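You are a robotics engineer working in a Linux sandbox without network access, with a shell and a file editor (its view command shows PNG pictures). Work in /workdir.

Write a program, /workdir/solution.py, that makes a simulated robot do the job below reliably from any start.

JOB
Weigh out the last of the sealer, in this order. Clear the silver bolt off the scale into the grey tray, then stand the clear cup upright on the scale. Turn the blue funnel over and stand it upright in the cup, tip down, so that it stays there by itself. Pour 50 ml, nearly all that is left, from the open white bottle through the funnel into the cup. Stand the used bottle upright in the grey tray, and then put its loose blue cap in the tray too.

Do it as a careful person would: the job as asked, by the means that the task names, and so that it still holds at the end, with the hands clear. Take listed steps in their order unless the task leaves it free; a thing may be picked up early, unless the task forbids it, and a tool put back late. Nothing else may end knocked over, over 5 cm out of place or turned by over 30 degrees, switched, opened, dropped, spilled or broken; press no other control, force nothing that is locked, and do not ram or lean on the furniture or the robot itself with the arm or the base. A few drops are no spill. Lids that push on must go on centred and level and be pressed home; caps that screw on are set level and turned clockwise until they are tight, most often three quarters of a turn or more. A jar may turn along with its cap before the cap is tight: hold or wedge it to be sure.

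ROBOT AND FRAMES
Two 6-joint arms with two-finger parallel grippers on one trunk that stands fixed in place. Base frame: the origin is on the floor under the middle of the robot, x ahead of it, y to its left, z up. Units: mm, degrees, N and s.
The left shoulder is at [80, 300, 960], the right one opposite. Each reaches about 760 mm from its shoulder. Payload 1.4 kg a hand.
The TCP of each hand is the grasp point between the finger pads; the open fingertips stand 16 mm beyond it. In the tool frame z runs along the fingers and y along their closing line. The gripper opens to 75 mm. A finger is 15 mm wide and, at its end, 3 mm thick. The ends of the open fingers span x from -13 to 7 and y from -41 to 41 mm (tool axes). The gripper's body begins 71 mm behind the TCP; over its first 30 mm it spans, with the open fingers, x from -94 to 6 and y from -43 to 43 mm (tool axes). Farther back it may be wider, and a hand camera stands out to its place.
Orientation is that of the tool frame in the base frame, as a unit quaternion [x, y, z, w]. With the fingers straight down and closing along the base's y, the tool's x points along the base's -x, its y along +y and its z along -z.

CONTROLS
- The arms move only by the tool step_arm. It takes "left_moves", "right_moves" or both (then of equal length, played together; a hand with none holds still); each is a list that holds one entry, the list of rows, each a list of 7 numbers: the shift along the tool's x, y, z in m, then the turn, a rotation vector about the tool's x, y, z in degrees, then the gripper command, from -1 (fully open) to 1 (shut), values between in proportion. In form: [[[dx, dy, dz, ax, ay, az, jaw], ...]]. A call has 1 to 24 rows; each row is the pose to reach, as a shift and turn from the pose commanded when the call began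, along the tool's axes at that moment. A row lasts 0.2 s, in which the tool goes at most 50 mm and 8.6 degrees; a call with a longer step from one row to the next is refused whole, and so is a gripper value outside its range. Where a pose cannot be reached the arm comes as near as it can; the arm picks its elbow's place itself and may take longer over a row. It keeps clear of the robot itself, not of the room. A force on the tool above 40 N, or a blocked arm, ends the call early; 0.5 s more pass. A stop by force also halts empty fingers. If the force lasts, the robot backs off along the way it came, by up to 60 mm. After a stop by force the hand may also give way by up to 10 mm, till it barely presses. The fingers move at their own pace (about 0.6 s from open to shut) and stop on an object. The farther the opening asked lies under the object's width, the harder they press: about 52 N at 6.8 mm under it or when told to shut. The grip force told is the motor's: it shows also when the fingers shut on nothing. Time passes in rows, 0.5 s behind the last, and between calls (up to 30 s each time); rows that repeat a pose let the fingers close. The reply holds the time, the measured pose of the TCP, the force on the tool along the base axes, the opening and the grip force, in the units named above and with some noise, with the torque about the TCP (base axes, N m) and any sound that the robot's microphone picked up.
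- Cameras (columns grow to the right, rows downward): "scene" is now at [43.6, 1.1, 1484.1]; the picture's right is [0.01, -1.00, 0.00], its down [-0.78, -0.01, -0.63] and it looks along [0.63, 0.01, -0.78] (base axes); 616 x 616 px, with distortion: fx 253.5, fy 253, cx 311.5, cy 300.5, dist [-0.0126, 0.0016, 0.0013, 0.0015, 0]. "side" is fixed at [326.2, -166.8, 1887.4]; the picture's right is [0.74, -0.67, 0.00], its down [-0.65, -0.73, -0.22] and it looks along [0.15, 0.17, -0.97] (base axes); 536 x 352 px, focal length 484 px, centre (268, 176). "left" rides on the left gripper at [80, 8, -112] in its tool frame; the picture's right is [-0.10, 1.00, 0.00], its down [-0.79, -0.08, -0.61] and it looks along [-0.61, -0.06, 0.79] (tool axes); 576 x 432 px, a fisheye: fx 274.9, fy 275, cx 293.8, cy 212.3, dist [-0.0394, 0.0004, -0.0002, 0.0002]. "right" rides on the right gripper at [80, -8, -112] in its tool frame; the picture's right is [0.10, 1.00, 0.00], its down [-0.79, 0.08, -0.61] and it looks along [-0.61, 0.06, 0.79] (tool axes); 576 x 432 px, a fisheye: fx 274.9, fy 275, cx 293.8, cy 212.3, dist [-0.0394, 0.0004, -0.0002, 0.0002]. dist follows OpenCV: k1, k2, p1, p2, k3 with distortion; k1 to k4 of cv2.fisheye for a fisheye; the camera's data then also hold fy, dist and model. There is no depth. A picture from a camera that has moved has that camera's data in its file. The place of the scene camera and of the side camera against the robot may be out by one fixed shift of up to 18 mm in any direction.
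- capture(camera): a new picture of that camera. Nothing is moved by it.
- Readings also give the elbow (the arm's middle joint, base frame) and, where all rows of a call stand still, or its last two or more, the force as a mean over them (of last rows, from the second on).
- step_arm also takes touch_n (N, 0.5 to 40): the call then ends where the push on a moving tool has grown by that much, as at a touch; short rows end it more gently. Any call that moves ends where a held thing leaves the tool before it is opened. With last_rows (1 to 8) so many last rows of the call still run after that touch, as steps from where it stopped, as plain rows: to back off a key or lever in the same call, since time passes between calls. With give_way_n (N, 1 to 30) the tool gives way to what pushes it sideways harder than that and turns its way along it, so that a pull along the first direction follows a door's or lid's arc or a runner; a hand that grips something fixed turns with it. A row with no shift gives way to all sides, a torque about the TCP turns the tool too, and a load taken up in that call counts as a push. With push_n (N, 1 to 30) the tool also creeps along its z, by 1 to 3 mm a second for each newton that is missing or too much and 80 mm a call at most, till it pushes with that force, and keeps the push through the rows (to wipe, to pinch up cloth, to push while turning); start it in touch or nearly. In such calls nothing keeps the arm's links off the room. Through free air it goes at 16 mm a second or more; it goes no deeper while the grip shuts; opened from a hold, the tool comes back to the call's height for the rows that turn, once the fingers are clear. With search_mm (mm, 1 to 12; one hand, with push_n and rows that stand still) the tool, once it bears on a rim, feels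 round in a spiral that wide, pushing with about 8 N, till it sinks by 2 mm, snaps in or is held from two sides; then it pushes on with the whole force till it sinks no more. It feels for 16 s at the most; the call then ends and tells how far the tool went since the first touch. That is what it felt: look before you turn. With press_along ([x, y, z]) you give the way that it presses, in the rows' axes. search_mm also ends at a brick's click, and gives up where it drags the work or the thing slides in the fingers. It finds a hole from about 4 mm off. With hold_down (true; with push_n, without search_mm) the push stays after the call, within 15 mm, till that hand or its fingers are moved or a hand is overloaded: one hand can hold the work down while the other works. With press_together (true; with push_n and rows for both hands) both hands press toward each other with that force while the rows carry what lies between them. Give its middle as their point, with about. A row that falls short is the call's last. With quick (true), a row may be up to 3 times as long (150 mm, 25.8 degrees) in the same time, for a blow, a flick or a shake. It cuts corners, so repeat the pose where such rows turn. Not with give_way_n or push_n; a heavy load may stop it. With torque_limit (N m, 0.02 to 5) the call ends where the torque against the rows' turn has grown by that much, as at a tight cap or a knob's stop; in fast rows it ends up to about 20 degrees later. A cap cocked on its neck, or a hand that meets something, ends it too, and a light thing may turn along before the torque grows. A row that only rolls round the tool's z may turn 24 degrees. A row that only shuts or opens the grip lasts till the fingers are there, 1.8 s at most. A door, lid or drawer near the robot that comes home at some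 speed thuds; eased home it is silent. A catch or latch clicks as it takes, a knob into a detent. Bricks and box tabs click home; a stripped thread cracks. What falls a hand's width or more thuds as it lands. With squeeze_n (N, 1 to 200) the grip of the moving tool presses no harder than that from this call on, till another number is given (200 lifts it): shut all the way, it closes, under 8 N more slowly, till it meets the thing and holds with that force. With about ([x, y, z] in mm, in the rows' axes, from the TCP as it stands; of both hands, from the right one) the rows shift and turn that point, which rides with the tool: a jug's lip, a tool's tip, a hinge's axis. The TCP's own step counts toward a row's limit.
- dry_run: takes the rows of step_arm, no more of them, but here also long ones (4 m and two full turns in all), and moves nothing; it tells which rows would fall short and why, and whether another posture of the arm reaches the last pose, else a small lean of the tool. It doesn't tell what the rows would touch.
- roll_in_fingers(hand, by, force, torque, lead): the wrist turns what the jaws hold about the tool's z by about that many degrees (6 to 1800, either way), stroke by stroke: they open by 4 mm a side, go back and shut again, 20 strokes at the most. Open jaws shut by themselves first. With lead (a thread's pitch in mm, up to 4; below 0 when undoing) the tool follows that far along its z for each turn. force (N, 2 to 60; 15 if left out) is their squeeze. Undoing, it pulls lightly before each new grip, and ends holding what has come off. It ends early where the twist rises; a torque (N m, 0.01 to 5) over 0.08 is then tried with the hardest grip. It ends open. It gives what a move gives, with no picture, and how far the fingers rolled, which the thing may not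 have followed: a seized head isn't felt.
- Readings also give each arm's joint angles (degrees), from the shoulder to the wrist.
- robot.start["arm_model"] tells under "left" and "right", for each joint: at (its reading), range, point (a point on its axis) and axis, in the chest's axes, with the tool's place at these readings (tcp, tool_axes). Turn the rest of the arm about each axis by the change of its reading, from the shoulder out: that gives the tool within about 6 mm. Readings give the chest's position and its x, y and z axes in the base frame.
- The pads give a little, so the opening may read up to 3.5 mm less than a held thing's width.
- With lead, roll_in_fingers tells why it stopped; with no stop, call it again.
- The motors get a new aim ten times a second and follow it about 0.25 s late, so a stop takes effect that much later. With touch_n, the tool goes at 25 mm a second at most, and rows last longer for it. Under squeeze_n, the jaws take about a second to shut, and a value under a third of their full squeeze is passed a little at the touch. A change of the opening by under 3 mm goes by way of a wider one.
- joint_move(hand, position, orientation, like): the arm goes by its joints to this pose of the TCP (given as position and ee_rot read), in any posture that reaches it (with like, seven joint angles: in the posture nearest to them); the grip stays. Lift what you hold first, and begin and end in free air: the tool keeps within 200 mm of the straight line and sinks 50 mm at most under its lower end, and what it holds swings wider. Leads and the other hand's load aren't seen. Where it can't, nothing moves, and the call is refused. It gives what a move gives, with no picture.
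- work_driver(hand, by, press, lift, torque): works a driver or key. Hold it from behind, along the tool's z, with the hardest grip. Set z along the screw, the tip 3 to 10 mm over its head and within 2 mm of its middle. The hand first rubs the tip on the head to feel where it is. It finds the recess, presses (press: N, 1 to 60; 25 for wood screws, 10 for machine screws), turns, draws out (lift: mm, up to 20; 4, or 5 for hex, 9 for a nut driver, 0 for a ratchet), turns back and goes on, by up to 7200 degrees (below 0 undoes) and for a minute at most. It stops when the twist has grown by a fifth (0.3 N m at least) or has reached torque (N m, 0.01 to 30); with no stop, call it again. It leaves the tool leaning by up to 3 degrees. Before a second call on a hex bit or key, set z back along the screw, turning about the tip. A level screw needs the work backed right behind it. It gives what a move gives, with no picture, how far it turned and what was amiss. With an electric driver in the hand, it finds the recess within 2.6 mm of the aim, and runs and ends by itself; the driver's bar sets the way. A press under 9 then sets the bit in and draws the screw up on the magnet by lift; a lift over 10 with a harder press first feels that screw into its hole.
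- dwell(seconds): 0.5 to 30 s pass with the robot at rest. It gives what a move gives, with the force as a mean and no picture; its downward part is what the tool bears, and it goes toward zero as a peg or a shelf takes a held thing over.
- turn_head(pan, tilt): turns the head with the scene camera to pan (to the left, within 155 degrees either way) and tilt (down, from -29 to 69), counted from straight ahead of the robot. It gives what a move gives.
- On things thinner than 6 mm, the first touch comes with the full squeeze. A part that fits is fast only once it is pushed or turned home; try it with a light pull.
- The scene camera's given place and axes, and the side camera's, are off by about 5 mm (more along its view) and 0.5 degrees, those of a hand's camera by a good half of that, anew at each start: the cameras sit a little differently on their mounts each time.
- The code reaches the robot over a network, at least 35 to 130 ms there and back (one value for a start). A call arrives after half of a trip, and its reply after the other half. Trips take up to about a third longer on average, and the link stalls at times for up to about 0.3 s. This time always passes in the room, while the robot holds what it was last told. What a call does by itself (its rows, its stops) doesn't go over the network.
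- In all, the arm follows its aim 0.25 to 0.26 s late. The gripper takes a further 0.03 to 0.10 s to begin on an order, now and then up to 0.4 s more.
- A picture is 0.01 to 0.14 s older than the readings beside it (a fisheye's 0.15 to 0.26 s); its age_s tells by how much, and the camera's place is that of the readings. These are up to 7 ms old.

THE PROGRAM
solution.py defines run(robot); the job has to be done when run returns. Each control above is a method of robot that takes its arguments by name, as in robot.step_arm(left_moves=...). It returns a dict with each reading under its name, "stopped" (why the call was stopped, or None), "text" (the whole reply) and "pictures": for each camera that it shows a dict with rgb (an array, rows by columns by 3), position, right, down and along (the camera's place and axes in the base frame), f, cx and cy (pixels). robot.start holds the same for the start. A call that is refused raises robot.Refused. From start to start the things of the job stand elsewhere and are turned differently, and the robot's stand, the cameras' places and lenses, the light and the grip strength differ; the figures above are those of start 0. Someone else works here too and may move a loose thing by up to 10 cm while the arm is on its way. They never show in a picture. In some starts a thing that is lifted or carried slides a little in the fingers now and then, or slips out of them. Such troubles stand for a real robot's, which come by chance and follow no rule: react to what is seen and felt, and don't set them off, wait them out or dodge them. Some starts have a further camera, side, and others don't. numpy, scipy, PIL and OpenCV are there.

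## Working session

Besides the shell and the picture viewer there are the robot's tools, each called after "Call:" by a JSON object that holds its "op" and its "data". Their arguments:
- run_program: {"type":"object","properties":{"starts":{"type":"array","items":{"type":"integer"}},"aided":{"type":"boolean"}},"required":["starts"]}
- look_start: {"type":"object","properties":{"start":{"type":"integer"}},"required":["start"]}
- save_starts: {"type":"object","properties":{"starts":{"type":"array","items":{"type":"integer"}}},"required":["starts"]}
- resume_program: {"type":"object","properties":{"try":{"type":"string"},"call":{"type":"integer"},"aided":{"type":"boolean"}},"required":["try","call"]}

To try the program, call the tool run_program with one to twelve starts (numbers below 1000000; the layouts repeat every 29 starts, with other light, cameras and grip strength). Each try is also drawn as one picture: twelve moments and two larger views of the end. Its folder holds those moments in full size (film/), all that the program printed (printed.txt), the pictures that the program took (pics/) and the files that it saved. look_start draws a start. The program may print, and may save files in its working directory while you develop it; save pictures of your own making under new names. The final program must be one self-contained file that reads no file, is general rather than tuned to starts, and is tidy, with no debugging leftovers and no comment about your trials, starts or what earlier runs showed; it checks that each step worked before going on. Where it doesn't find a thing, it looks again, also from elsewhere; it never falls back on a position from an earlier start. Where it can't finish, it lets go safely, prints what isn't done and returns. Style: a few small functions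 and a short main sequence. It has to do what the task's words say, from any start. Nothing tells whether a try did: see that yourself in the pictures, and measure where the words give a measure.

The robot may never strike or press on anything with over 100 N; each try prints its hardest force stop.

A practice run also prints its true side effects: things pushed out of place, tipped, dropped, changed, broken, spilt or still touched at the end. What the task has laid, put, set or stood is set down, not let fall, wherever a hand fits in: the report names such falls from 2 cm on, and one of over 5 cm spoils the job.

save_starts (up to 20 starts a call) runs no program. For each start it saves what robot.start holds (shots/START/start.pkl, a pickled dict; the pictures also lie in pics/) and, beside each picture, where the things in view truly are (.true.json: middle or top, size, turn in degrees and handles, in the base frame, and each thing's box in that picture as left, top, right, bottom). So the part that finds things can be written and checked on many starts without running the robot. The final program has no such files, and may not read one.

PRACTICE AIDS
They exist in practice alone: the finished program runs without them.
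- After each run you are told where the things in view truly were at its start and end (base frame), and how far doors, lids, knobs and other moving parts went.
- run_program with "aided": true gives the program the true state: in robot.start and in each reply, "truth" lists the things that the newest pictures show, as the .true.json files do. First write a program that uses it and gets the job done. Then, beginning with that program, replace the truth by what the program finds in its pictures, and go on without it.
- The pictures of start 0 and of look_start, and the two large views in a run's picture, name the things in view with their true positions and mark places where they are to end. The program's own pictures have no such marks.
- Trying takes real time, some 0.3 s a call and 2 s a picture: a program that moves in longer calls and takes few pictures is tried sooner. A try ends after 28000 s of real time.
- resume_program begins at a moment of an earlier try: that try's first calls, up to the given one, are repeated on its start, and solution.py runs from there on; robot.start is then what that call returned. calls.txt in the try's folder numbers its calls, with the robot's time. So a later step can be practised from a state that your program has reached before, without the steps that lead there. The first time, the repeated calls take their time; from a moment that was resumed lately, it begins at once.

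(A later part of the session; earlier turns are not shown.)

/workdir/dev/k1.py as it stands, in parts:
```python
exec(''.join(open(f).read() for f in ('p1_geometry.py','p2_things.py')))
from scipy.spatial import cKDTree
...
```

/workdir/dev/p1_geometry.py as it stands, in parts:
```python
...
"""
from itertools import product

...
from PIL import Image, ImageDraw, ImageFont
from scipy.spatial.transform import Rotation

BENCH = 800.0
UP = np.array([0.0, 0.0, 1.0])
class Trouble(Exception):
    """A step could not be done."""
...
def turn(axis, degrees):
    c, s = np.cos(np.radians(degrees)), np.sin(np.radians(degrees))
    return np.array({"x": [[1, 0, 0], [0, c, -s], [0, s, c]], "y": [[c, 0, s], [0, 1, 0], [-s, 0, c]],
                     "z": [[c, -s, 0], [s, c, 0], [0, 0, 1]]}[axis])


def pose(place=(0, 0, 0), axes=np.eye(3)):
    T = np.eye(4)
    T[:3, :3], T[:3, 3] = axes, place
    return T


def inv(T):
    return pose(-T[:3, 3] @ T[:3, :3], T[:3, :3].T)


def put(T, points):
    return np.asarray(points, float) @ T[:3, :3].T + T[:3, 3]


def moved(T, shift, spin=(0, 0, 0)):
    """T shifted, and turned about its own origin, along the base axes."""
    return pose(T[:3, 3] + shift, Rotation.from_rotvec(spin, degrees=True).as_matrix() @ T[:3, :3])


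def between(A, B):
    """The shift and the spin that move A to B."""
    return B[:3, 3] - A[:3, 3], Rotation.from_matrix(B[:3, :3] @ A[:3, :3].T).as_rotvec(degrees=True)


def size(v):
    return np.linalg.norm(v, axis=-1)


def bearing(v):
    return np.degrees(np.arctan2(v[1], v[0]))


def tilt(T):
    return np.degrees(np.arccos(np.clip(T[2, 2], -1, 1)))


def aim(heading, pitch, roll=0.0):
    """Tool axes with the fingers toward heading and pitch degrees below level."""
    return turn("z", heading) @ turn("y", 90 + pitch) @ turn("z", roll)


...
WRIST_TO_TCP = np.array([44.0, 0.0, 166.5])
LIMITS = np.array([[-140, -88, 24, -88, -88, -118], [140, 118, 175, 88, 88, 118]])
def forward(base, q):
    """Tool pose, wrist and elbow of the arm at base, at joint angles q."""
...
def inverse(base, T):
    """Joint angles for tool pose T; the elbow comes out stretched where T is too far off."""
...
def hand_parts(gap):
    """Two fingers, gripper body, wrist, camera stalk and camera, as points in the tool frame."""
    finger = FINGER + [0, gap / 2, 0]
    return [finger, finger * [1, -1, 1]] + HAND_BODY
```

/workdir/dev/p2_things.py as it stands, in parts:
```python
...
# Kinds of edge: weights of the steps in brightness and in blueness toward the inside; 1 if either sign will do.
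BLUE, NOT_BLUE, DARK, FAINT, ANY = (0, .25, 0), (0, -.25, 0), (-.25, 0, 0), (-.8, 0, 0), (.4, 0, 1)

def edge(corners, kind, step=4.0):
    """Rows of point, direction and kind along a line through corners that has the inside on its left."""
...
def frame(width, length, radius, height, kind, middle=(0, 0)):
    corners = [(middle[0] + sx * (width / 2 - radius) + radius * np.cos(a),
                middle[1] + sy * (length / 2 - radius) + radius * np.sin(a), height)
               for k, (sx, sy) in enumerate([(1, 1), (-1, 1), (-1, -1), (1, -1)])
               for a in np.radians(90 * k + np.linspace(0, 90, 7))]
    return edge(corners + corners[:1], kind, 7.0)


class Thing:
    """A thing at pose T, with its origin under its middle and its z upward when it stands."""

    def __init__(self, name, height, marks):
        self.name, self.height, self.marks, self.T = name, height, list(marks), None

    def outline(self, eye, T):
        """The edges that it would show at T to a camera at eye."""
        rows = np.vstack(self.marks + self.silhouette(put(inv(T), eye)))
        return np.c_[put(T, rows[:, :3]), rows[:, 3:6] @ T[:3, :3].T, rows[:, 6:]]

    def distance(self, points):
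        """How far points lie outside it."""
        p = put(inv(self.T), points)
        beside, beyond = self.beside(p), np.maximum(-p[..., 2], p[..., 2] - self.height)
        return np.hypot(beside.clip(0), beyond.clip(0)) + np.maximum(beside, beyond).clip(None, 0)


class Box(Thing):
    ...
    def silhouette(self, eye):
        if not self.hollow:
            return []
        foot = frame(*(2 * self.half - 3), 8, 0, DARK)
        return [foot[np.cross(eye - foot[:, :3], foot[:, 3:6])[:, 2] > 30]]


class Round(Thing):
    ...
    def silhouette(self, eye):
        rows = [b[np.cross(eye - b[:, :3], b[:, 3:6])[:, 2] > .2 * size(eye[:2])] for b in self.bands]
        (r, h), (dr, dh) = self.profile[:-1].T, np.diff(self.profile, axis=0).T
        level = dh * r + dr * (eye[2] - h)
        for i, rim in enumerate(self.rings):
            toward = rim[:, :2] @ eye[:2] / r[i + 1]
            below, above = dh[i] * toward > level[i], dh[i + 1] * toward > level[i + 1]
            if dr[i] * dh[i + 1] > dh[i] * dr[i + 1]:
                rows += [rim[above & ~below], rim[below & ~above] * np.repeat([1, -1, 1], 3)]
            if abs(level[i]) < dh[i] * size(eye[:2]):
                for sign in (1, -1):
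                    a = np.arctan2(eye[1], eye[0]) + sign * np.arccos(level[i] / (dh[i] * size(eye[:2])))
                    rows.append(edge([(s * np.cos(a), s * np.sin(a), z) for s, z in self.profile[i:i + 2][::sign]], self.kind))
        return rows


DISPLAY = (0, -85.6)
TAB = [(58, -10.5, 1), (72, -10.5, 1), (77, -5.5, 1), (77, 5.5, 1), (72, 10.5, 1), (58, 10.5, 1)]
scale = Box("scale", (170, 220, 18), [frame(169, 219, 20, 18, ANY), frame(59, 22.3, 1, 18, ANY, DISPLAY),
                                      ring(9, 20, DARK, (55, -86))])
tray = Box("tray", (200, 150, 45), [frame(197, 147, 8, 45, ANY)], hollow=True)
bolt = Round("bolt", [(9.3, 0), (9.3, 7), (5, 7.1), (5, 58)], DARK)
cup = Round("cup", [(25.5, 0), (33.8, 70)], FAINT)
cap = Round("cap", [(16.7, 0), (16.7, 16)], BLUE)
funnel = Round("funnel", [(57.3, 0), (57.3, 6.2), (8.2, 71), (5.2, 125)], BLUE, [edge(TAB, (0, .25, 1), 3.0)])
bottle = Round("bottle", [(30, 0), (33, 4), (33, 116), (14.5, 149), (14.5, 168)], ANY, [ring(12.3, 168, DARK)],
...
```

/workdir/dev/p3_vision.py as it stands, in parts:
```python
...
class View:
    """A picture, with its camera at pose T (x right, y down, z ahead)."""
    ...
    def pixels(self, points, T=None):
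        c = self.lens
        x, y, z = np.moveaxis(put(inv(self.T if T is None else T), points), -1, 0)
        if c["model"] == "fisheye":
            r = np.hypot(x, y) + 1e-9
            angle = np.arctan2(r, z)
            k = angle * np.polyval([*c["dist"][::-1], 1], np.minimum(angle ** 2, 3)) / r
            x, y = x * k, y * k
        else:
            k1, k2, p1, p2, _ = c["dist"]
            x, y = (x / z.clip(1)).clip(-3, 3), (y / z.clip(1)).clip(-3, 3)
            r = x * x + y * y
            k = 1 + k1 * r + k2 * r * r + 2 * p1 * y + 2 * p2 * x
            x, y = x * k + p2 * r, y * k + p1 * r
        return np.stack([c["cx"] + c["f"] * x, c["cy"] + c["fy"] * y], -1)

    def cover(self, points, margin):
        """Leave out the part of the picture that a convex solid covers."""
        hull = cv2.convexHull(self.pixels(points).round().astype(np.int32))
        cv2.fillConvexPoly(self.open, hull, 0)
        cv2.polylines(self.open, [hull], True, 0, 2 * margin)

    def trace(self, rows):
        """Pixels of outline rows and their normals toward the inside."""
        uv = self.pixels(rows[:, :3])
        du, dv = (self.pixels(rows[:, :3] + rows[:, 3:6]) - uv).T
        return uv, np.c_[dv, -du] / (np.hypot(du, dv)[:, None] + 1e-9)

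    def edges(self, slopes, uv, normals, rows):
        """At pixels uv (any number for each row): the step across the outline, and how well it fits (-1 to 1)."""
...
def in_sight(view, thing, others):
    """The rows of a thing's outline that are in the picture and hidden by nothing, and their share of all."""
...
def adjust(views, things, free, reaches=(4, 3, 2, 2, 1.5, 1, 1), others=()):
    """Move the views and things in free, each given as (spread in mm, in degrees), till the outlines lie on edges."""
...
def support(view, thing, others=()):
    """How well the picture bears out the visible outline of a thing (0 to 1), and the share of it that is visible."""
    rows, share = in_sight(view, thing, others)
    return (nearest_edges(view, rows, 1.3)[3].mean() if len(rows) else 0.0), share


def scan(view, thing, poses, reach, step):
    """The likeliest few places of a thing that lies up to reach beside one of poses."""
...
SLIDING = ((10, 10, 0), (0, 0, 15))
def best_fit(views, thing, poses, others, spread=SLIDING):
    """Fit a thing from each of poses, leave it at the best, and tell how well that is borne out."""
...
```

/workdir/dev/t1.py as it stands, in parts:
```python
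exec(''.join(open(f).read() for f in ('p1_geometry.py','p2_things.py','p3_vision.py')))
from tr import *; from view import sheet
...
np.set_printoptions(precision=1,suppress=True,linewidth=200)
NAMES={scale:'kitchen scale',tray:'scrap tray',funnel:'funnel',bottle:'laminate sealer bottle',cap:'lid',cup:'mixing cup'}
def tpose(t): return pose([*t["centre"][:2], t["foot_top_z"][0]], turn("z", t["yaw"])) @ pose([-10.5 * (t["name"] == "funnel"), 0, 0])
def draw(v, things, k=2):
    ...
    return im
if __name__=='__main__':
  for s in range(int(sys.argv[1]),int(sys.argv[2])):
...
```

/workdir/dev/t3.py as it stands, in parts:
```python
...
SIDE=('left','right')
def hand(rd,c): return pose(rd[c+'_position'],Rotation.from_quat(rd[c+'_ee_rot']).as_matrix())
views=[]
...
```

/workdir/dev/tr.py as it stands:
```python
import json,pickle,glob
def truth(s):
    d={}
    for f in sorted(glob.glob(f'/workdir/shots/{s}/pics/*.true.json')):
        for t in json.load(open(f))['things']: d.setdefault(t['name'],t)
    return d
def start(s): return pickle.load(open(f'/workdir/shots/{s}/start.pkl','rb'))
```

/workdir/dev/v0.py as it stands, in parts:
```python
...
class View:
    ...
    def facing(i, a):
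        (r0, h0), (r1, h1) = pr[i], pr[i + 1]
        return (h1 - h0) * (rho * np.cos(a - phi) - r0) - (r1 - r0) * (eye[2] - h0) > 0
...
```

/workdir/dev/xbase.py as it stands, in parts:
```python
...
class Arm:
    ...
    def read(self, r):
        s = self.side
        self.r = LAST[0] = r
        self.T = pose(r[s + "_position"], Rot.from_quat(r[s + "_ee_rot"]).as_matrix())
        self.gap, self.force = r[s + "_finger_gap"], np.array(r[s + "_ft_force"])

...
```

```bash
cd /workdir/dev; python3 - <<'E'
s=open('p2_things.py').read()
s=s.replace('BLUE, NOT_BLUE, DARK, FAINT, ANY = (0, .25, 0), (0, -.25, 0), (-.25, 0, 0), (-.8, 0, 0), (.4, 0, 1)','BLUE, NOT_BLUE, DARK, FAINT, ANY = (-.03, .15, 0), (.03, -.15, 0), (-.3, 0, 0), (-.8, 0, 0), (.4, 0, 1)')
s=s.replace('''        foot = frame(*(2 * self.half - 3), 8, 0, DARK)
        return [foot[np.cross(eye - foot[:, :3], foot[:, 3:6])[:, 2] > 30]]
''','''        foot, rim, brim = (frame(*(2 * self.half - inset), 8, z, kind)
                           for inset, z, kind in ((1, 0, DARK), (0, self.height, DARK), (2, self.height, ANY)))
        return [foot[facing(foot, eye) > 0], rim[facing(rim, eye) < 0], brim[facing(brim, eye) > 60]]
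''')
s=s.replace('b[np.cross(eye - b[:, :3], b[:, 3:6])[:, 2] > .2 * size(eye[:2])]','b[facing(b, eye) > .2 * size(eye[:2])]')
s=s.replace('''class Thing:''','''def facing(rows, eye):
    """How far eye lies on the outer side of each piece of a level edge."""
    return np.cross(eye - rows[:, :3], rows[:, 3:6])[:, 2]


class Thing:''')
s=s.replace('tray = Box("tray", (200, 150, 45), [frame(197, 147, 8, 45, ANY)], hollow=True)','tray = Box("tray", (200, 150, 45), hollow=True)')
s=s.replace('edge(TAB, (0, .25, 1), 3.0)','edge(TAB, (*BLUE[:2], 1), 3.0)')
s+='''THINGS = [scale, tray, funnel, bottle, cap, cup, bolt]
# Space to keep out of, for the machines along the back of the bench, with its place from the scale.
MACHINES = {Box("spindle", (400, 1600, 140)): (365, 0, 0), Box("clamp", (400, 300, 135)): (295, -420, 0),
            Box("mould", (400, 600, 260)): (400, -420, 0)}
FINGER_EDGE = np.array([(8, 54.7, -41.6), (8, 43.5, -14.6), (8, 38.8, 12.8), (8, 37.5, 12.8), (-6.5, 37.5, 14.6),
                        (-30, 38, -14.6), (-50.5, 39.3, -39.6)])
open_fingers = Box("fingers", (0, 0, 0), [edge(FINGER_EDGE, DARK, 2), edge(FINGER_EDGE[::-1] * [1, -1, 1], DARK, 2)])


def known():
    return [thing for thing in THINGS if thing.T is not None]


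def on_top(box, place, margin=0):
    return (abs(put(inv(box.T), place)[:2]) < box.half - margin).all()


def floor_at(place):
    """Height of what a thing at place would rest on."""
    return BENCH + max([0] + [z for box, z in ((scale, 18), (tray, 2.5)) if box.T is not None and on_top(box, place)])

'''
open('p2_things.py','w').write(s)
s=open('p3_vision.py').read()
s=s.replace('c["cy"] + c["fy"] * y], -1)','c["cy"] + c["fy"] * y], -1) - .5')
open('p3_vision.py','w').write(s)
E
cat > p4_arm.py <<'E'

# ---------------------------------------------------------------- an arm

class Arm:
    """Poses given to it are true ones: error is what its camera last showed between the readings and the truth."""

    def __init__(self, robot, side):
        self.robot, self.side, self.other = robot, side, None
        self.base = np.add(robot.start["chest position"], [*robot.start["arm_model"][side]["point"][0][:2], 0])
        self.error, self.trim, self.held, self.grip = np.eye(4), np.zeros((2, 3)), None, None
        self.note(robot.start)
        self.told, self.opening = self.reading, 75.0
        self.mount = inv(self.reading) @ View(robot.start["pictures"][side]).T

    @property
    def T(self):
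        return self.reading @ self.error

    @property
    def target(self):
        return moved(self.told, *-self.trim) @ self.error

    def note(self, reply):
        self.reading = pose(reply[self.side + "_position"], Rotation.from_quat(reply[self.side + "_ee_rot"]).as_matrix())
        self.gap = reply[self.side + "_finger_gap"]
        if self.held:
            self.held.T = self.T @ inv(self.grip)

    def heading(self, place):
        return bearing(place - self.base)

    def slack(self, T):
        """Degrees that the joints have to spare at T."""
        q = inverse(self.base, T @ inv(self.error))
        return min((q - LIMITS[0]).min(), (LIMITS[1] - q).min())

    def parts(self, T, gap):
        """The hand's parts, the wrist and the forearm at T, each as points."""
        _, wrist, elbow = forward(self.base, inverse(self.base, T))
        ball = np.vstack([np.eye(3), -np.eye(3)]) * 44
        links = [np.vstack([p + ball for p in np.linspace(wrist, end, n)]) for end, n in ((put(T, -WRIST_TO_TCP), 2), (elbow, 6))]
        return [put(T, part) for part in hand_parts(gap)] + links

    def room(self, T, gap, load=None, ignore=(), landing=False):
        """Least distance from the arm at T, with its load (thing, grip), to anything else."""
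        parts = self.parts(T, gap)
        low = np.vstack(parts[:2] + ([put(T @ inv(load[1]), load[0].skin)] if load else []))
        points = np.vstack([low] + parts[2:])
        leeway = 20 * landing * (np.arange(len(points)) < len(low))
        room = min((points[:, 2] - BENCH + leeway).min(), 60)
        for thing in {*known(), *MACHINES} - {*ignore, load and load[0]}:
            room = min(room, (thing.distance(points) + leeway * (thing is scale)).min())
        if self.other not in ignore:
            room = min(room, self.other.cloud().query(points, distance_upper_bound=70)[0].min() - 10)
        return room

    def cloud(self):
        if getattr(self, "cloud_at", None) is not self.reading:
            self.cloud_at, self.tree = self.reading, cKDTree(np.vstack(self.parts(self.T, self.gap)))
        return self.tree

    def play(self, poses, **options):
        """Go through poses, one a row."""
        for first in range(0, len(poses), 24):
            commands = [moved(T @ inv(self.error), *self.trim) for T in poses[first:first + 24]]
            steps = [between(np.eye(4), inv(self.told) @ T) for T in commands]
            rows = [np.r_[shift / 1000, spin, 1 - self.opening / 37.5].tolist() for shift, spin in steps]
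            reply = self.robot.step_arm(**{self.side + "_moves": [rows]}, **options)
            self.note(reply)
            self.told = commands[-1]
            if reply["stopped"]:
                self.told, self.trim = self.reading, np.zeros((2, 3))
                raise Trouble(f"the {self.side} arm stopped: {reply['stopped']}")

    def follow(self, poses, speed):
        """Go along closely spaced poses at up to speed mm a row, easing in and out."""
        steps = [between(a, b) for a, b in zip(poses, poses[1:])]
        run = np.cumsum([0] + [max(size(shift) / speed, size(spin) / min(7.5, speed / 3), 1e-6) for shift, spin in steps])
        pace = np.minimum(np.arange(1, run[-1] + 3) / 3, 1)
        pace = np.cumsum(np.minimum(pace, pace[::-1]))
        at = np.interp(pace / pace[-1] * run[-1], run, np.arange(len(run))).clip(0, len(steps) - 1e-6)
        self.play([moved(poses[int(k)], *(k % 1) * np.array(steps[int(k)])) for k in at])

    def glide(self, T, speed=15):
        self.follow([self.target, T], speed)

    def settle(self, T, within=1.0):
        """Go to T and take up the sag and friction of the joints."""
        self.glide(T)
        for _ in range(5):
            miss = np.array(between(self.T, T))
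            if size(miss[0]) < within:
                return
            self.trim = (self.trim + .9 * miss).clip([[-14], [-2.5]], [[14], [2.5]])
            self.play([T])

    def route(self, T, ignore):
        """The lowest clear way to T, straight in the joints between a rise and a descent."""
        load, ends = self.held and (self.held, self.grip), [self.target, T]
        ways = []
        for level in np.arange(0, 320, 30) + min(E[2, 3] for E in ends):
            raised = [moved(E, UP * max(0, level - E[2, 3])) for E in ends]
            qs = [inverse(self.base, E @ inv(self.error)).clip(*LIMITS) for E in (ends[0], *raised, T)]
            way = [forward(self.base, q)[0] @ self.error for a, b in zip(qs, qs[1:])
                   for q in np.linspace(a, b, int(abs(a - b).max() / 2.5) + 2)[1:]]
            tight = min(self.room(W, self.gap, load, ignore) - min(25, *(room + size(W[:3, 3] - E[:3, 3]) / 5 - 3
                        for E, room in zip(ends, rooms))) for rooms in [[self.room(E, self.gap, load, ignore) for E in ends]] for W in way)
            ways.append((tight, [ends[0], *way]))
            if tight >= 0:
                break
        tight, way = max(ways, key=lambda x: x[0])
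        if tight < -15:
            raise Trouble(f"no clear way for the {self.side} arm")
        return way

    def travel(self, T, ignore=()):
        way = self.route(T, ignore)
        self.trim = np.zeros((2, 3))
        self.follow(way, 25 if self.held else 35)

    def open(self, opening):
        self.held, self.opening = None, opening
        self.play([self.target])

    def close_on(self, thing, widths, squeeze):
        """Grip a thing, which has to leave an opening within widths."""
        self.opening = 0.0
        self.play([self.target], squeeze_n=squeeze)
        self.note(self.robot.dwell(seconds=.5))
        if not widths[0] <= self.gap <= widths[1]:
            raise Trouble(f"the {self.side} hand missed the {thing.name}")
        self.held, self.grip = thing, inv(thing.T) @ self.T

    def view(self):
        self.note(self.robot.dwell(seconds=.5))
        view = View(self.robot.capture(camera=self.side)["pictures"][self.side])
        view.T = self.T @ self.mount
        return view

    def calibrate(self, view):
        """Find how the camera sits on the hand, from the open fingers in its picture."""
        open_fingers.T = self.T
        adjust([view], [open_fingers], {view: (2, .3)}, (5, 4, 3, 2, 1.5, 1.5))
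        self.mount = inv(self.T) @ view.T

    def unveil(self, view):
        """Leave the two arms out of this hand's picture."""
        for part in self.parts(self.T, self.gap)[:4] + self.other.parts(self.other.T, self.other.gap):
            if (put(inv(view.T), part)[:, 2] > -30).all():
                view.cover(part, 3)
        return view

E
cat > p5_look.py <<'E'

# ---------------------------------------------------------------- keeping track of the things

SURE = {scale: .6, tray: .5, funnel: .6, bottle: .42, cap: .65, cup: .5, bolt: .5}
RESTING = ((1, 1, 0), (0, 0, .7))


def resting(thing, place, yaw):
    """Pose of a thing at rest at place: the bolt lies, the others stand."""
    T = pose((*place[:2], BENCH if thing in (scale, tray) else floor_at((*place[:2], BENCH))), turn("z", yaw))
    return T @ pose((-29, 0, 8.5), turn("y", 90)) if thing is bolt else T


def middle(thing):
    return put(thing.T, UP * thing.height / 2)


def search(thing, views, places):
    """Look for a thing at rest within 50 mm of any of places; tell whether it was found."""
    yaws = {scale: range(-138, -40, 8), tray: np.arange(0, 180, 7.5), bolt: range(0, 360, 10), funnel: range(0, 360, 20)}
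    poses = [resting(thing, place, yaw) for place in places for yaw in yaws.get(thing, [0])]
    others = set(known()) - {thing}
    reach, step = {scale: (49, 7), tray: (49, 7), funnel: (49, 7), bolt: (25, 2.5)}.get(thing, (48, 4))
    was = thing.T
    found = [T for view in views[:1 if len(places) > 30 else 3] for T in scan(view, thing, poses, reach, step)]
    fit = best_fit(views, thing, found, others)
    print("search", thing.name, round(fit, 2), thing.T[:3, 3])
    if fit < SURE[thing]:
        thing.T = was
    return fit >= SURE[thing]


def around(place, reach, step):
    return [place[:2] + d for d in product(np.arange(-reach, reach + 1, step), repeat=2)]


def gone(thing, views):
    """Whether the pictures show the place of a thing without it."""
    fit, share = np.array([support(view, thing, known()) for view in views]).T
    return share.max() > .45 and fit @ share / share.sum() < .7 * SURE[thing]


def align(view, things):
    """Find the true pose of a hand camera from the things in its picture."""
    rows = np.vstack([in_sight(view, thing, known())[0] for thing in things])[::2]
    if len(rows) > 20:
        axes, steps = view.T[:3, :3], np.arange(-6, 6.1, .6)
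        spins = np.array(list(product(steps, steps, range(-4, 5, 2))))
        uv = np.array([view.pixels(rows[:, :3], moved(view.T, 0, axes @ spin)) for spin in spins])
        fit = view.edges(view.soft, uv, view.trace(rows)[1], rows)[1].mean(1) - .005 * size(spins)
        view.T = moved(view.T, 0, axes @ spins[fit.argmax()])
        adjust([view], things, {view: (5, 1.5)}, (5, 4, 3, 3, 2, 2), known())


class Bench:
    """The robot with its two arms and its cameras."""

    def __init__(self, robot):
        self.robot, self.left, self.right = robot, Arm(robot, "left"), Arm(robot, "right")
        self.left.other, self.right.other = self.right, self.left
        self.arms, self.head = (self.left, self.right), None

    def rest_pose(self, arm):
        return pose((340, arm.base[1] * 1.1, 1090), aim(-30 * np.sign(arm.base[1]), 58))

    def overview(self):
        view = View(self.robot.capture(camera="scene")["pictures"]["scene"])
        view.T = view.T if self.head is None else self.head
        for arm in self.arms:
            for part in arm.parts(arm.T, arm.gap):
                view.cover(part, 3)
        return view

    def wake(self):
        """Raise the hands, find everything, and bring the three cameras into agreement."""
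        for arm in self.arms:
            rest = self.rest_pose(arm)
            arm.follow([arm.T, moved(arm.T, (-10, 0, 60)), pose((*arm.T[:2, 3] - (15, 0), 1050), aim(0, 65)), rest], 35)
        self.robot.turn_head(pan=0, tilt=55)
        top, hands = self.overview(), [arm.view() for arm in self.arms]
        for thing in THINGS[:-1]:
            if not search(thing, [top], WHOLE_BENCH):
                raise Trouble(f"the {thing.name} was not found")
        adjust([top], known(), {top: (10, .5), **dict.fromkeys(known(), ((30, 30, 0), (0, 0, 15)))}, (2, 1.5, 1, 1))
        for arm, view in zip(self.arms, hands):
            arm.calibrate(view)
            align(arm.unveil(view), known())
        adjust([top, *hands], known(), {**dict.fromkeys([top, *hands], (8, 1)), **dict.fromkeys(known(), SLIDING)})
        drift = np.mean([(view.T @ inv(arm.mount) - arm.T)[:3, 3] for arm, view in zip(self.arms, hands)], 0) * (1, 1, 0)
        for x in (top, *hands, *known()):
            x.T = moved(x.T, -drift)
        self.head = top.T
        for arm, view in zip(self.arms, hands):
            arm.error = inv(arm.reading) @ view.T @ inv(arm.mount)
        for box, offset in MACHINES.items():
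            box.T = pose(scale.T[:3, 3] + offset)
        if not search(bolt, [*hands, top], [put(scale.T, (x, y, 0)) for x in (-60, -20, 20, 60) for y in (-80, -40, 0, 40, 80)]):
            raise Trouble("the bolt was not found")

    def look(self, arm):
        """Correct the pose of a hand, of what is held and of the things it sees, from a new picture."""
        view = arm.unveil(arm.view())
        still = [thing for thing in known() if thing not in (self.left.held, self.right.held)]
        align(view, still)
        for thing in still:
            if gone(thing, [view]):
                views = [self.overview(), view]
                if gone(thing, views):
                    search(thing, views, around(middle(thing), 100, 50 if thing is bolt else 100))
        adjust([view], still, {view: (5, 1.5), **dict.fromkeys(still, RESTING)}, (2.5, 2, 1.5, 1, 1), known())
        arm.error = inv(arm.reading) @ view.T @ inv(arm.mount)
        for holder in self.arms:
            if holder.held:
                self.check_load(holder, [view])
        return view

    def check_load(self, arm, views):
        thing, T = arm.held, arm.T @ inv(arm.grip)
        thing.T = T
        if thing in (funnel, bottle, cup):
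            adjust(views, [thing], {thing: (5, 5)}, (10, 8, 6, 4, 3, 2, 1.5, 1), known())
            arm.grip = inv(thing.T) @ arm.T

    def park(self):
        for arm in self.arms:
            if size(between(arm.T, self.rest_pose(arm))[0]) > 20:
                arm.travel(self.rest_pose(arm))


WHOLE_BENCH = list(product(range(300, 800, 100), range(-500, 500, 100)))

E
cat > p6_task.py <<'E'

# ---------------------------------------------------------------- picking and placing

def backed(T, mm):
    return T @ pose((0, 0, -mm))


def merit(arm, T, gap, load=None, ignore=(), way=(0, 0, 0)):
    """How good a tool pose is for reach and for room, with its approach from T + way; below 0 it will not do."""
    start = moved(T, way)
    reach = min(arm.slack(T) - 3, arm.slack(start))
    if reach < 0:
        return reach - 100
    room = min(arm.room(P, gap, load, ignore, landing=True) for P in (T, start)) - 5
    return room if room < 0 else 50 + min(reach, 15) + 2 * min(room, 15)


def best(options, what):
    """The option with the highest merit among (merit, option)."""
    value, option = max(options, key=lambda x: x[0], default=(-1, None))
    if value < 0:
        raise Trouble(f"no room or no reach {what}")
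    return option


Grip = namedtuple("Grip", "cost T opening widths standoff")


def grips(arm, thing):
    """Ways to take a thing at rest."""
    x, y, _ = place = middle(thing)
    floor, ahead = floor_at(place), arm.heading(place)
    if thing is bolt:
        along = bearing(thing.T[:3, 2])
        x, y, _ = put(thing.T, UP * 26)
        return [Grip(abs(pitch - 60) / 5 + abs(skew) + 12 * (side % 2),
                     pose((*(place[:2] if side % 2 else (x, y)), floor + 17), aim(along + 90 * side + skew, pitch)),
                     *((75, (50, 62)) if side % 2 else (36, (5, 21))), 45)
                for side in range(4) for pitch in range(42, 80, 6) for skew in ((0,) if side % 2 else (-15, 0, 15))]
    height, pitches, opening, widths, standoff = {
        cup: (48, (55, 50, 60, 45, 65, 40), 75, (52, 70), 65), funnel: (98, (40, 45, 35, 50, 30), 45, (7, 18), 60),
        bottle: (75, (22, 26, 30, 34), 75, (58, 69), 65), cap: (18, (65, 70, 60, 55, 75, 50, 45), 60, (27, 36), 45)}[thing]
    return [Grip(rank + abs(swing) / 10, pose((x, y, floor + height), aim(ahead + swing, pitch)), opening, widths, standoff)
            for rank, pitch in enumerate(pitches) for swing in range(-60, 61, 15)]


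def landing(arm, thing, grip, gap, spots):
    """The best (merit, tool pose) for putting a thing held by grip down at one of spots, each (cost, place)."""
    heading = bearing((resting(thing, spots[0][1], 0) @ grip)[:3, 2])
    options = [(-100, None)]
    for cost, place in sorted(spots, key=lambda x: x[0]):
        for swing in range(-45, 46, 15):
            if 95 - cost - abs(swing) / 10 > max(value for value, _ in options):
                T = resting(thing, place, arm.heading(place) + swing - heading) @ grip
                value = min(merit(arm, T, gap, (thing, grip), way=UP * 55), merit(arm, backed(T, 50), gap, ignore=[thing]))
                options.append((value - cost - abs(swing) / 10, T))
    return max(options, key=lambda x: x[0])


def choose_grip(arm, thing, spots=None):
    """The best grip for a thing, such that it can then be put down at one of spots."""
    options = sorted(((merit(arm, g.T, g.opening, ignore=[thing], way=-g.standoff * g.T[:3, 2]) - g.cost, g)
                      for g in grips(arm, thing)), key=lambda x: -x[0])
    options = [(value, g) for value, g in options if value >= 0]
    if spots:
        kinds = {(round(g.T[2, 2], 2), g.opening): (value, g) for value, g in options[::-1]}
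        ends = [(value, landing(arm, thing, inv(thing.T) @ g.T, release_gap(g.widths[1]), spots)[0], g) for value, g in kinds.values()]
        options = [(value + end, g) for value, end, g in ends if end >= 0]
    return best(options, f"for the {arm.side} hand to move the {thing.name}")


def release_gap(width):
    return min(width + 14, 75)


def pick(bench, arm, thing, spots=None):
    """Take a thing, looking again on the way in case it is no longer where it was."""
    for _ in range(4):
        grip, was = choose_grip(arm, thing, spots), middle(thing)
        relative = inv(thing.T) @ grip.T
        arm.opening = grip.opening
        arm.travel(backed(grip.T, grip.standoff))
        for standoff in (grip.standoff - 10, 0, None):
            bench.look(arm)
            if size(middle(thing) - was) > 10:
                arm.glide(backed(grip.T, grip.standoff))
                break
            arm.settle(backed(thing.T @ relative, standoff or 0))
        else:
            arm.close_on(thing, grip.widths, SQUEEZE[thing])
            arm.glide(moved(arm.target, UP * 30), 10)
            return
    raise Trouble(f"the {thing.name} keeps moving")


SQUEEZE = {bolt: 35, cup: 20, funnel: 35, bottle: 35, cap: 25}


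def set_down(bench, arm, spots):
    """Put what the hand holds down at the best of spots(), let go and draw back."""
    thing = arm.held
    for _ in range(4):
        T = best([landing(arm, thing, arm.grip, release_gap(arm.gap), spots())], f"to put the {thing.name} down")
        above = moved(T, UP * 55)
        if size(between(arm.T, above)[0]) < 15 and _:
            break
        arm.travel(above)
        bench.look(arm)
    arm.glide(above)
    arm.settle(moved(T, UP * 10), 1.5)
    arm.glide(moved(T, -UP), 5)
    arm.open(release_gap(arm.gap))
    thing.T = resting(thing, middle(thing), bearing(thing.T[:3, 2 if thing is bolt else 0]))
    arm.glide(backed(arm.target, 65))
    bench.look(arm)


def tray_spots(arm, thing):
    """Places in the tray: its far end is for the bottle, its near end for the small things."""
    far = np.sign(tray.T[:3, 0] @ (tray.T[:3, 3] - arm.base))
    wish = (45 * far, 0) if thing is bottle else (-45 * far, 0)
    return [(size(np.subtract((x, y), wish)) / 6, put(tray.T, (x, y, 0))) for x in range(-60, 61, 15) for y in range(-40, 41, 20)]


def clear_bolt(bench):
    arm = bench.right
    try:
        choose_grip(arm, bolt, tray_spots(arm, bolt))
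    except Trouble:
        relay = [(abs(x) / 10 + (y + 40) / 5, put(scale.T, (x + 30, y, 0))) for x in (-20, 0) for y in (-40, -20)]
        pick(bench, bench.left, bolt, relay)
        set_down(bench, bench.left, lambda: relay)
        bench.park()
    pick(bench, arm, bolt, tray_spots(arm, bolt))
    set_down(bench, arm, lambda: tray_spots(arm, bolt))


def pan_spots():
    return [(0, put(scale.T, (10, 5, 0)))]


def stand_cup(bench):
    pick(bench, bench.left, cup, pan_spots())
    set_down(bench, bench.left, pan_spots)


PINCH = pose((53, 0, 11), turn("y", -37) @ turn("z", -90) @ turn("y", -38))


def pass_funnel(bench):
    """The left hand takes the funnel by its spout and turns its mouth to the right hand, which pinches the rim."""
    left, right = bench.arms
    pick(bench, left, funnel)
    offers = [pose((470, 90, 990), turn("z", -105) @ turn("y", -80) @ turn("z", spin)) @ pose((0, 0, -50)) @ left.grip
              for spin in range(0, 360, 10)]
    left.travel(max(offers, key=left.slack))
    bench.look(left)
    pinch = max((pose(axes=turn("z", a)) @ PINCH for a in range(40, 321, 10)), key=lambda P: right.slack(funnel.T @ P))
    right.opening = 36
    right.travel(backed(funnel.T @ pinch, 60))
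    for standoff in (40, 0):
        bench.look(right)
        right.settle(backed(funnel.T @ pinch, standoff))
    bench.look(right)
    right.close_on(funnel, (-1, 12), 35)
    left.open(45)
    left.glide(backed(left.target, 60))
    bench.look(right)
    left.travel(bench.rest_pose(left))


def seat_funnel(bench):
    """Stand the funnel's tip in the middle of the cup and let it lean on the cup's rim, toward its tab."""
    arm = bench.right
    seats = [pose((0, 0, 2), turn("z", a) @ turn("y", 7) @ turn("x", 180)) @ pose((0, 0, -125)) for a in range(0, 360, 10)]
    seat = best([(merit(arm, cup.T @ S @ arm.grip, 30, ignore=[funnel], way=UP * 85) + arm.slack(cup.T @ S @ arm.grip) / 10, S) for S in seats],
                "to put the funnel in the cup")
    arm.travel(moved(cup.T @ seat @ arm.grip, UP * 90))
    for height in (78, 15, 5):
        bench.look(arm)
        arm.settle(moved(cup.T @ seat @ arm.grip, UP * height))
    arm.glide(moved(arm.target, -UP * 6), 3)
    bench.look(arm)
    arm.open(22)
    arm.glide(backed(arm.target, 50), 8)
    bench.look(arm)


def pour(bench):
    left, arm = bench.arms
    pick(bench, arm, bottle, tray_spots(arm, bottle))
    bench.look(arm)
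    spot = put(scale.T, (*DISPLAY, 18))
    left.travel(pose(spot + (-30, 70, 45), aim(left.heading(spot) , 70)))
    mouth = funnel.T[:3, 3]

    def tipped(heading, spin, angle, height):
        axes = turn("z", heading) @ turn("y", angle) @ turn("z", spin - bearing(arm.grip[:3, 2]))
        return pose(mouth + UP * height - axes @ UP * 168, axes) @ arm.grip

    options = []
    for heading, spin in product(arm.heading(mouth) + np.arange(50, 151, 10), range(-120, -39, 10)):
        if min(arm.slack(tipped(heading, spin, a, 60)) for a in (70, 100, 125)) > 0:
            for height in range(30, 100, 10):
                value = min(merit(arm, tipped(heading, spin, a, height), arm.gap, (bottle, arm.grip), way=UP * 40 * (a < 90)) for a in (85, 105, 125))
                options.append((value - height / 2, (heading, spin, height)))
    heading, spin, height = best(options, "to pour")
    print("pour", heading - arm.heading(mouth), spin, height)
    arm.travel(tipped(heading, spin, 50, height + 70))
    bench.look(arm)
    arm.settle(tipped(heading, spin, 65, height + 30), 2)
    bench.look(arm)
    for a in (75, 80, 85, 88, 91, 94, 97, 100, 103, 106, 109, 112, 115, 118, 121, 125):
        arm.glide(tipped(heading, spin, a, height + max(0, 85 - a)), 6)
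        left.view()
        bench.robot.dwell(seconds=2)
        left.view()
        if a in (85, 103, 125):
            bench.look(arm)
            bench.overview()
    arm.glide(tipped(heading, spin, 85, height))
    arm.glide(tipped(heading, spin, 50, height + 70))
    left.travel(bench.rest_pose(left))
    set_down(bench, arm, lambda: tray_spots(arm, bottle))


def stow_cap(bench):
    arm = bench.right
    pick(bench, arm, cap, tray_spots(arm, cap))
    set_down(bench, arm, lambda: tray_spots(arm, cap))


def run(robot):
    bench = Bench(robot)
    bench.wake()
    for step in (clear_bolt, stand_cup, pass_funnel, seat_funnel, pour, stow_cap):
        print("==", step.__name__)
        step(bench)
        if step is not pass_funnel:
            bench.park()
            bench.overview()
E
sed -i 's/^from scipy.spatial.transform import Rotation/from scipy.spatial import cKDTree\n&/; s/^from itertools import product/from collections import namedtuple\n&/' p1_geometry.py
cat > mock.py <<'E'
import glob,sys,time
exec(compile(''.join(open(f).read() for f in sorted(glob.glob('p[0-9]_*.py'))),'sol','exec'))
from tr import *
np.set_printoptions(precision=0,suppress=True,linewidth=200)
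NAMES={scale:'kitchen scale',tray:'scrap tray',funnel:'funnel',bottle:'laminate sealer bottle',cap:'lid',cup:'mixing cup',bolt:'bolt'}
def tpose(t):
    T=pose([*t["centre"][:2], t["foot_top_z"][0]], turn("z", t["yaw"])) @ pose([-10.5 * (t["name"] == "funnel"), 0, 0])
    return T@pose((-29,0,8.5),turn('y',90)) if t['name']=='bolt' else T
class Mock:
    class Refused(Exception): pass
    def __init__(s,n):
        s.start=start(n); s.n=n; s.T={c:pose(s.start[c+'_position'],Rotation.from_quat(s.start[c+'_ee_rot']).as_matrix()) for c in ('left','right')}; s.gap={'left':75,'right':75}; s.calls=0; s.rows=0; s.minslack=99
    def reply(s):
        r={'stopped':None}
        for c,T in s.T.items(): r.update({c+'_position':T[:3,3].copy(),c+'_ee_rot':Rotation.from_matrix(T[:3,:3]).as_quat(),c+'_finger_gap':s.gap[c]})
        return r
    def step_arm(s,left_moves=None,right_moves=None,**k):
        c='left' if left_moves else 'right'; rows=np.array((left_moves or right_moves)[0]); T0=P=s.T[c]; s.calls+=1; s.rows+=len(rows)
        for r in rows:
            T=T0@moved(np.eye(4),r[:3]*1000,r[3:6]); d,a=between(P,T); assert size(d)<50 and size(a)<8.6,(d,a); P=T
            arm=getattr(B[0],c); sl=arm.slack(T)
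            if sl<-1: print('   slack',c,sl,T[:3,3])
            if arm.held is bottle and hasattr(s,'tilts'): s.tilts.append(tilt(T@inv(arm.grip)))
        s.T[c]=T; s.gap[c]=(1-r[6])*37.5 if r[6]<1 else s.gap[c]
        return s.reply()
    def dwell(s,seconds): return s.reply()
    def turn_head(s,**k): return s.reply()
B=[None]
def wake(self):
    B[0]=self
    for arm in self.arms: arm.follow([arm.T, moved(arm.T, (-10, 0, 60)), pose((*arm.T[:2, 3] - (15, 0), 1050), aim(0, 65)), self.rest_pose(arm)], 35)
    tt=truth(self.robot.n)
    for t in THINGS: t.T=tpose(tt[NAMES[t]])
    for box, offset in MACHINES.items(): box.T = pose(scale.T[:3, 3] + offset)
Bench.wake=wake; Bench.look=lambda s,a:None; Bench.overview=lambda s:None; Arm.view=lambda s:None
oc=Arm.close_on
def close_on(s,thing,widths,squeeze):
    s.robot.gap[s.side]=np.mean(widths); oc(s,thing,widths,squeeze); OUT.append(f'{s.side[0]}:{thing.name} p{tilt(s.T)-90:.0f} w{s.gap:.0f} r{s.room(s.T,s.gap,ignore=[thing],landing=True):.0f} s{s.slack(s.T):.0f}')
Arm.close_on=close_on
oo=Arm.open
def open_(s,o):
    t=s.held; oo(s,o)
    if t: OUT.append(f'-> r{s.room(s.T,s.gap,ignore=[t],landing=True):.0f} s{s.slack(s.T):.0f}'+(str(put(inv(tray.T),middle(t))[:2]) if on_top(tray,middle(t)) else '')+';')
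Arm.open=open_
if __name__=='__main__':
  import builtins
  for n in eval(sys.argv[1]):
    OUT=[]; print=lambda *a:OUT.append(' '.join(str(round(x)) if isinstance(x,float) else str(x) for x in a)) if a[0]!='==' else None
    m=Mock(n); t0=time.time()
    try: run(m)
    except Trouble as e: OUT.append('TROUBLE '+str(e))
    builtins.print(n,' '.join(OUT),m.calls,m.rows,'%.0fs'%(time.time()-t0),flush=True)
E
export OMP_NUM_THREADS=1 OPENBLAS_NUM_THREADS=1; python3 mock.py "[0,3,9,18]"
```

```text
0 r:bolt p48 w13 r21 s32 -> r20 s50[15.  0.]; l:cup p45 w61 r51 s45 -> r51 s36; l:funnel p40 w12 r60 s73 r:funnel p14 w6 r60 s50 -> r60 s48; -> r33 s50; r:bottle p26 w64 r31 s26 pour 150 -90 90 TROUBLE no clear way for the right arm 57 391 6s
3 r:bolt p54 w13 r21 s53 -> r20 s75[-30.  -0.]; l:cup p55 w61 r52 s39 -> r51 s46; l:funnel p40 w12 r60 s53 r:funnel p14 w6 r60 s50 -> r60 s47; -> r33 s69; r:bottle p26 w64 r31 s18 pour 150 -90 90 -> r21 s49[45. 20.]; TROUBLE no room or no reach for the right hand to move the cap 86 566 21s
9 l:bolt p54 w13 r21 s20 -> r20 s64; r:bolt p48 w56 r21 s38 -> r23 s65[15.  0.]; l:cup p55 w61 r52 s42 -> r51 s47; l:funnel p40 w12 r60 s63 r:funnel p14 w6 r60 s50 -> r60 s47; -> r34 s54; r:bottle p26 w64 r31 s28 pour 150 -90 90 TROUBLE no clear way for the right arm 71 462 10s
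18 l:bolt p60 w13 r21 s6    slack left -6 [630. 132. 855.]    slack left -10 [630. 132. 862.]    slack left -10 [630. 132. 865.] TROUBLE no clear way for the left arm 8 55 0s
```

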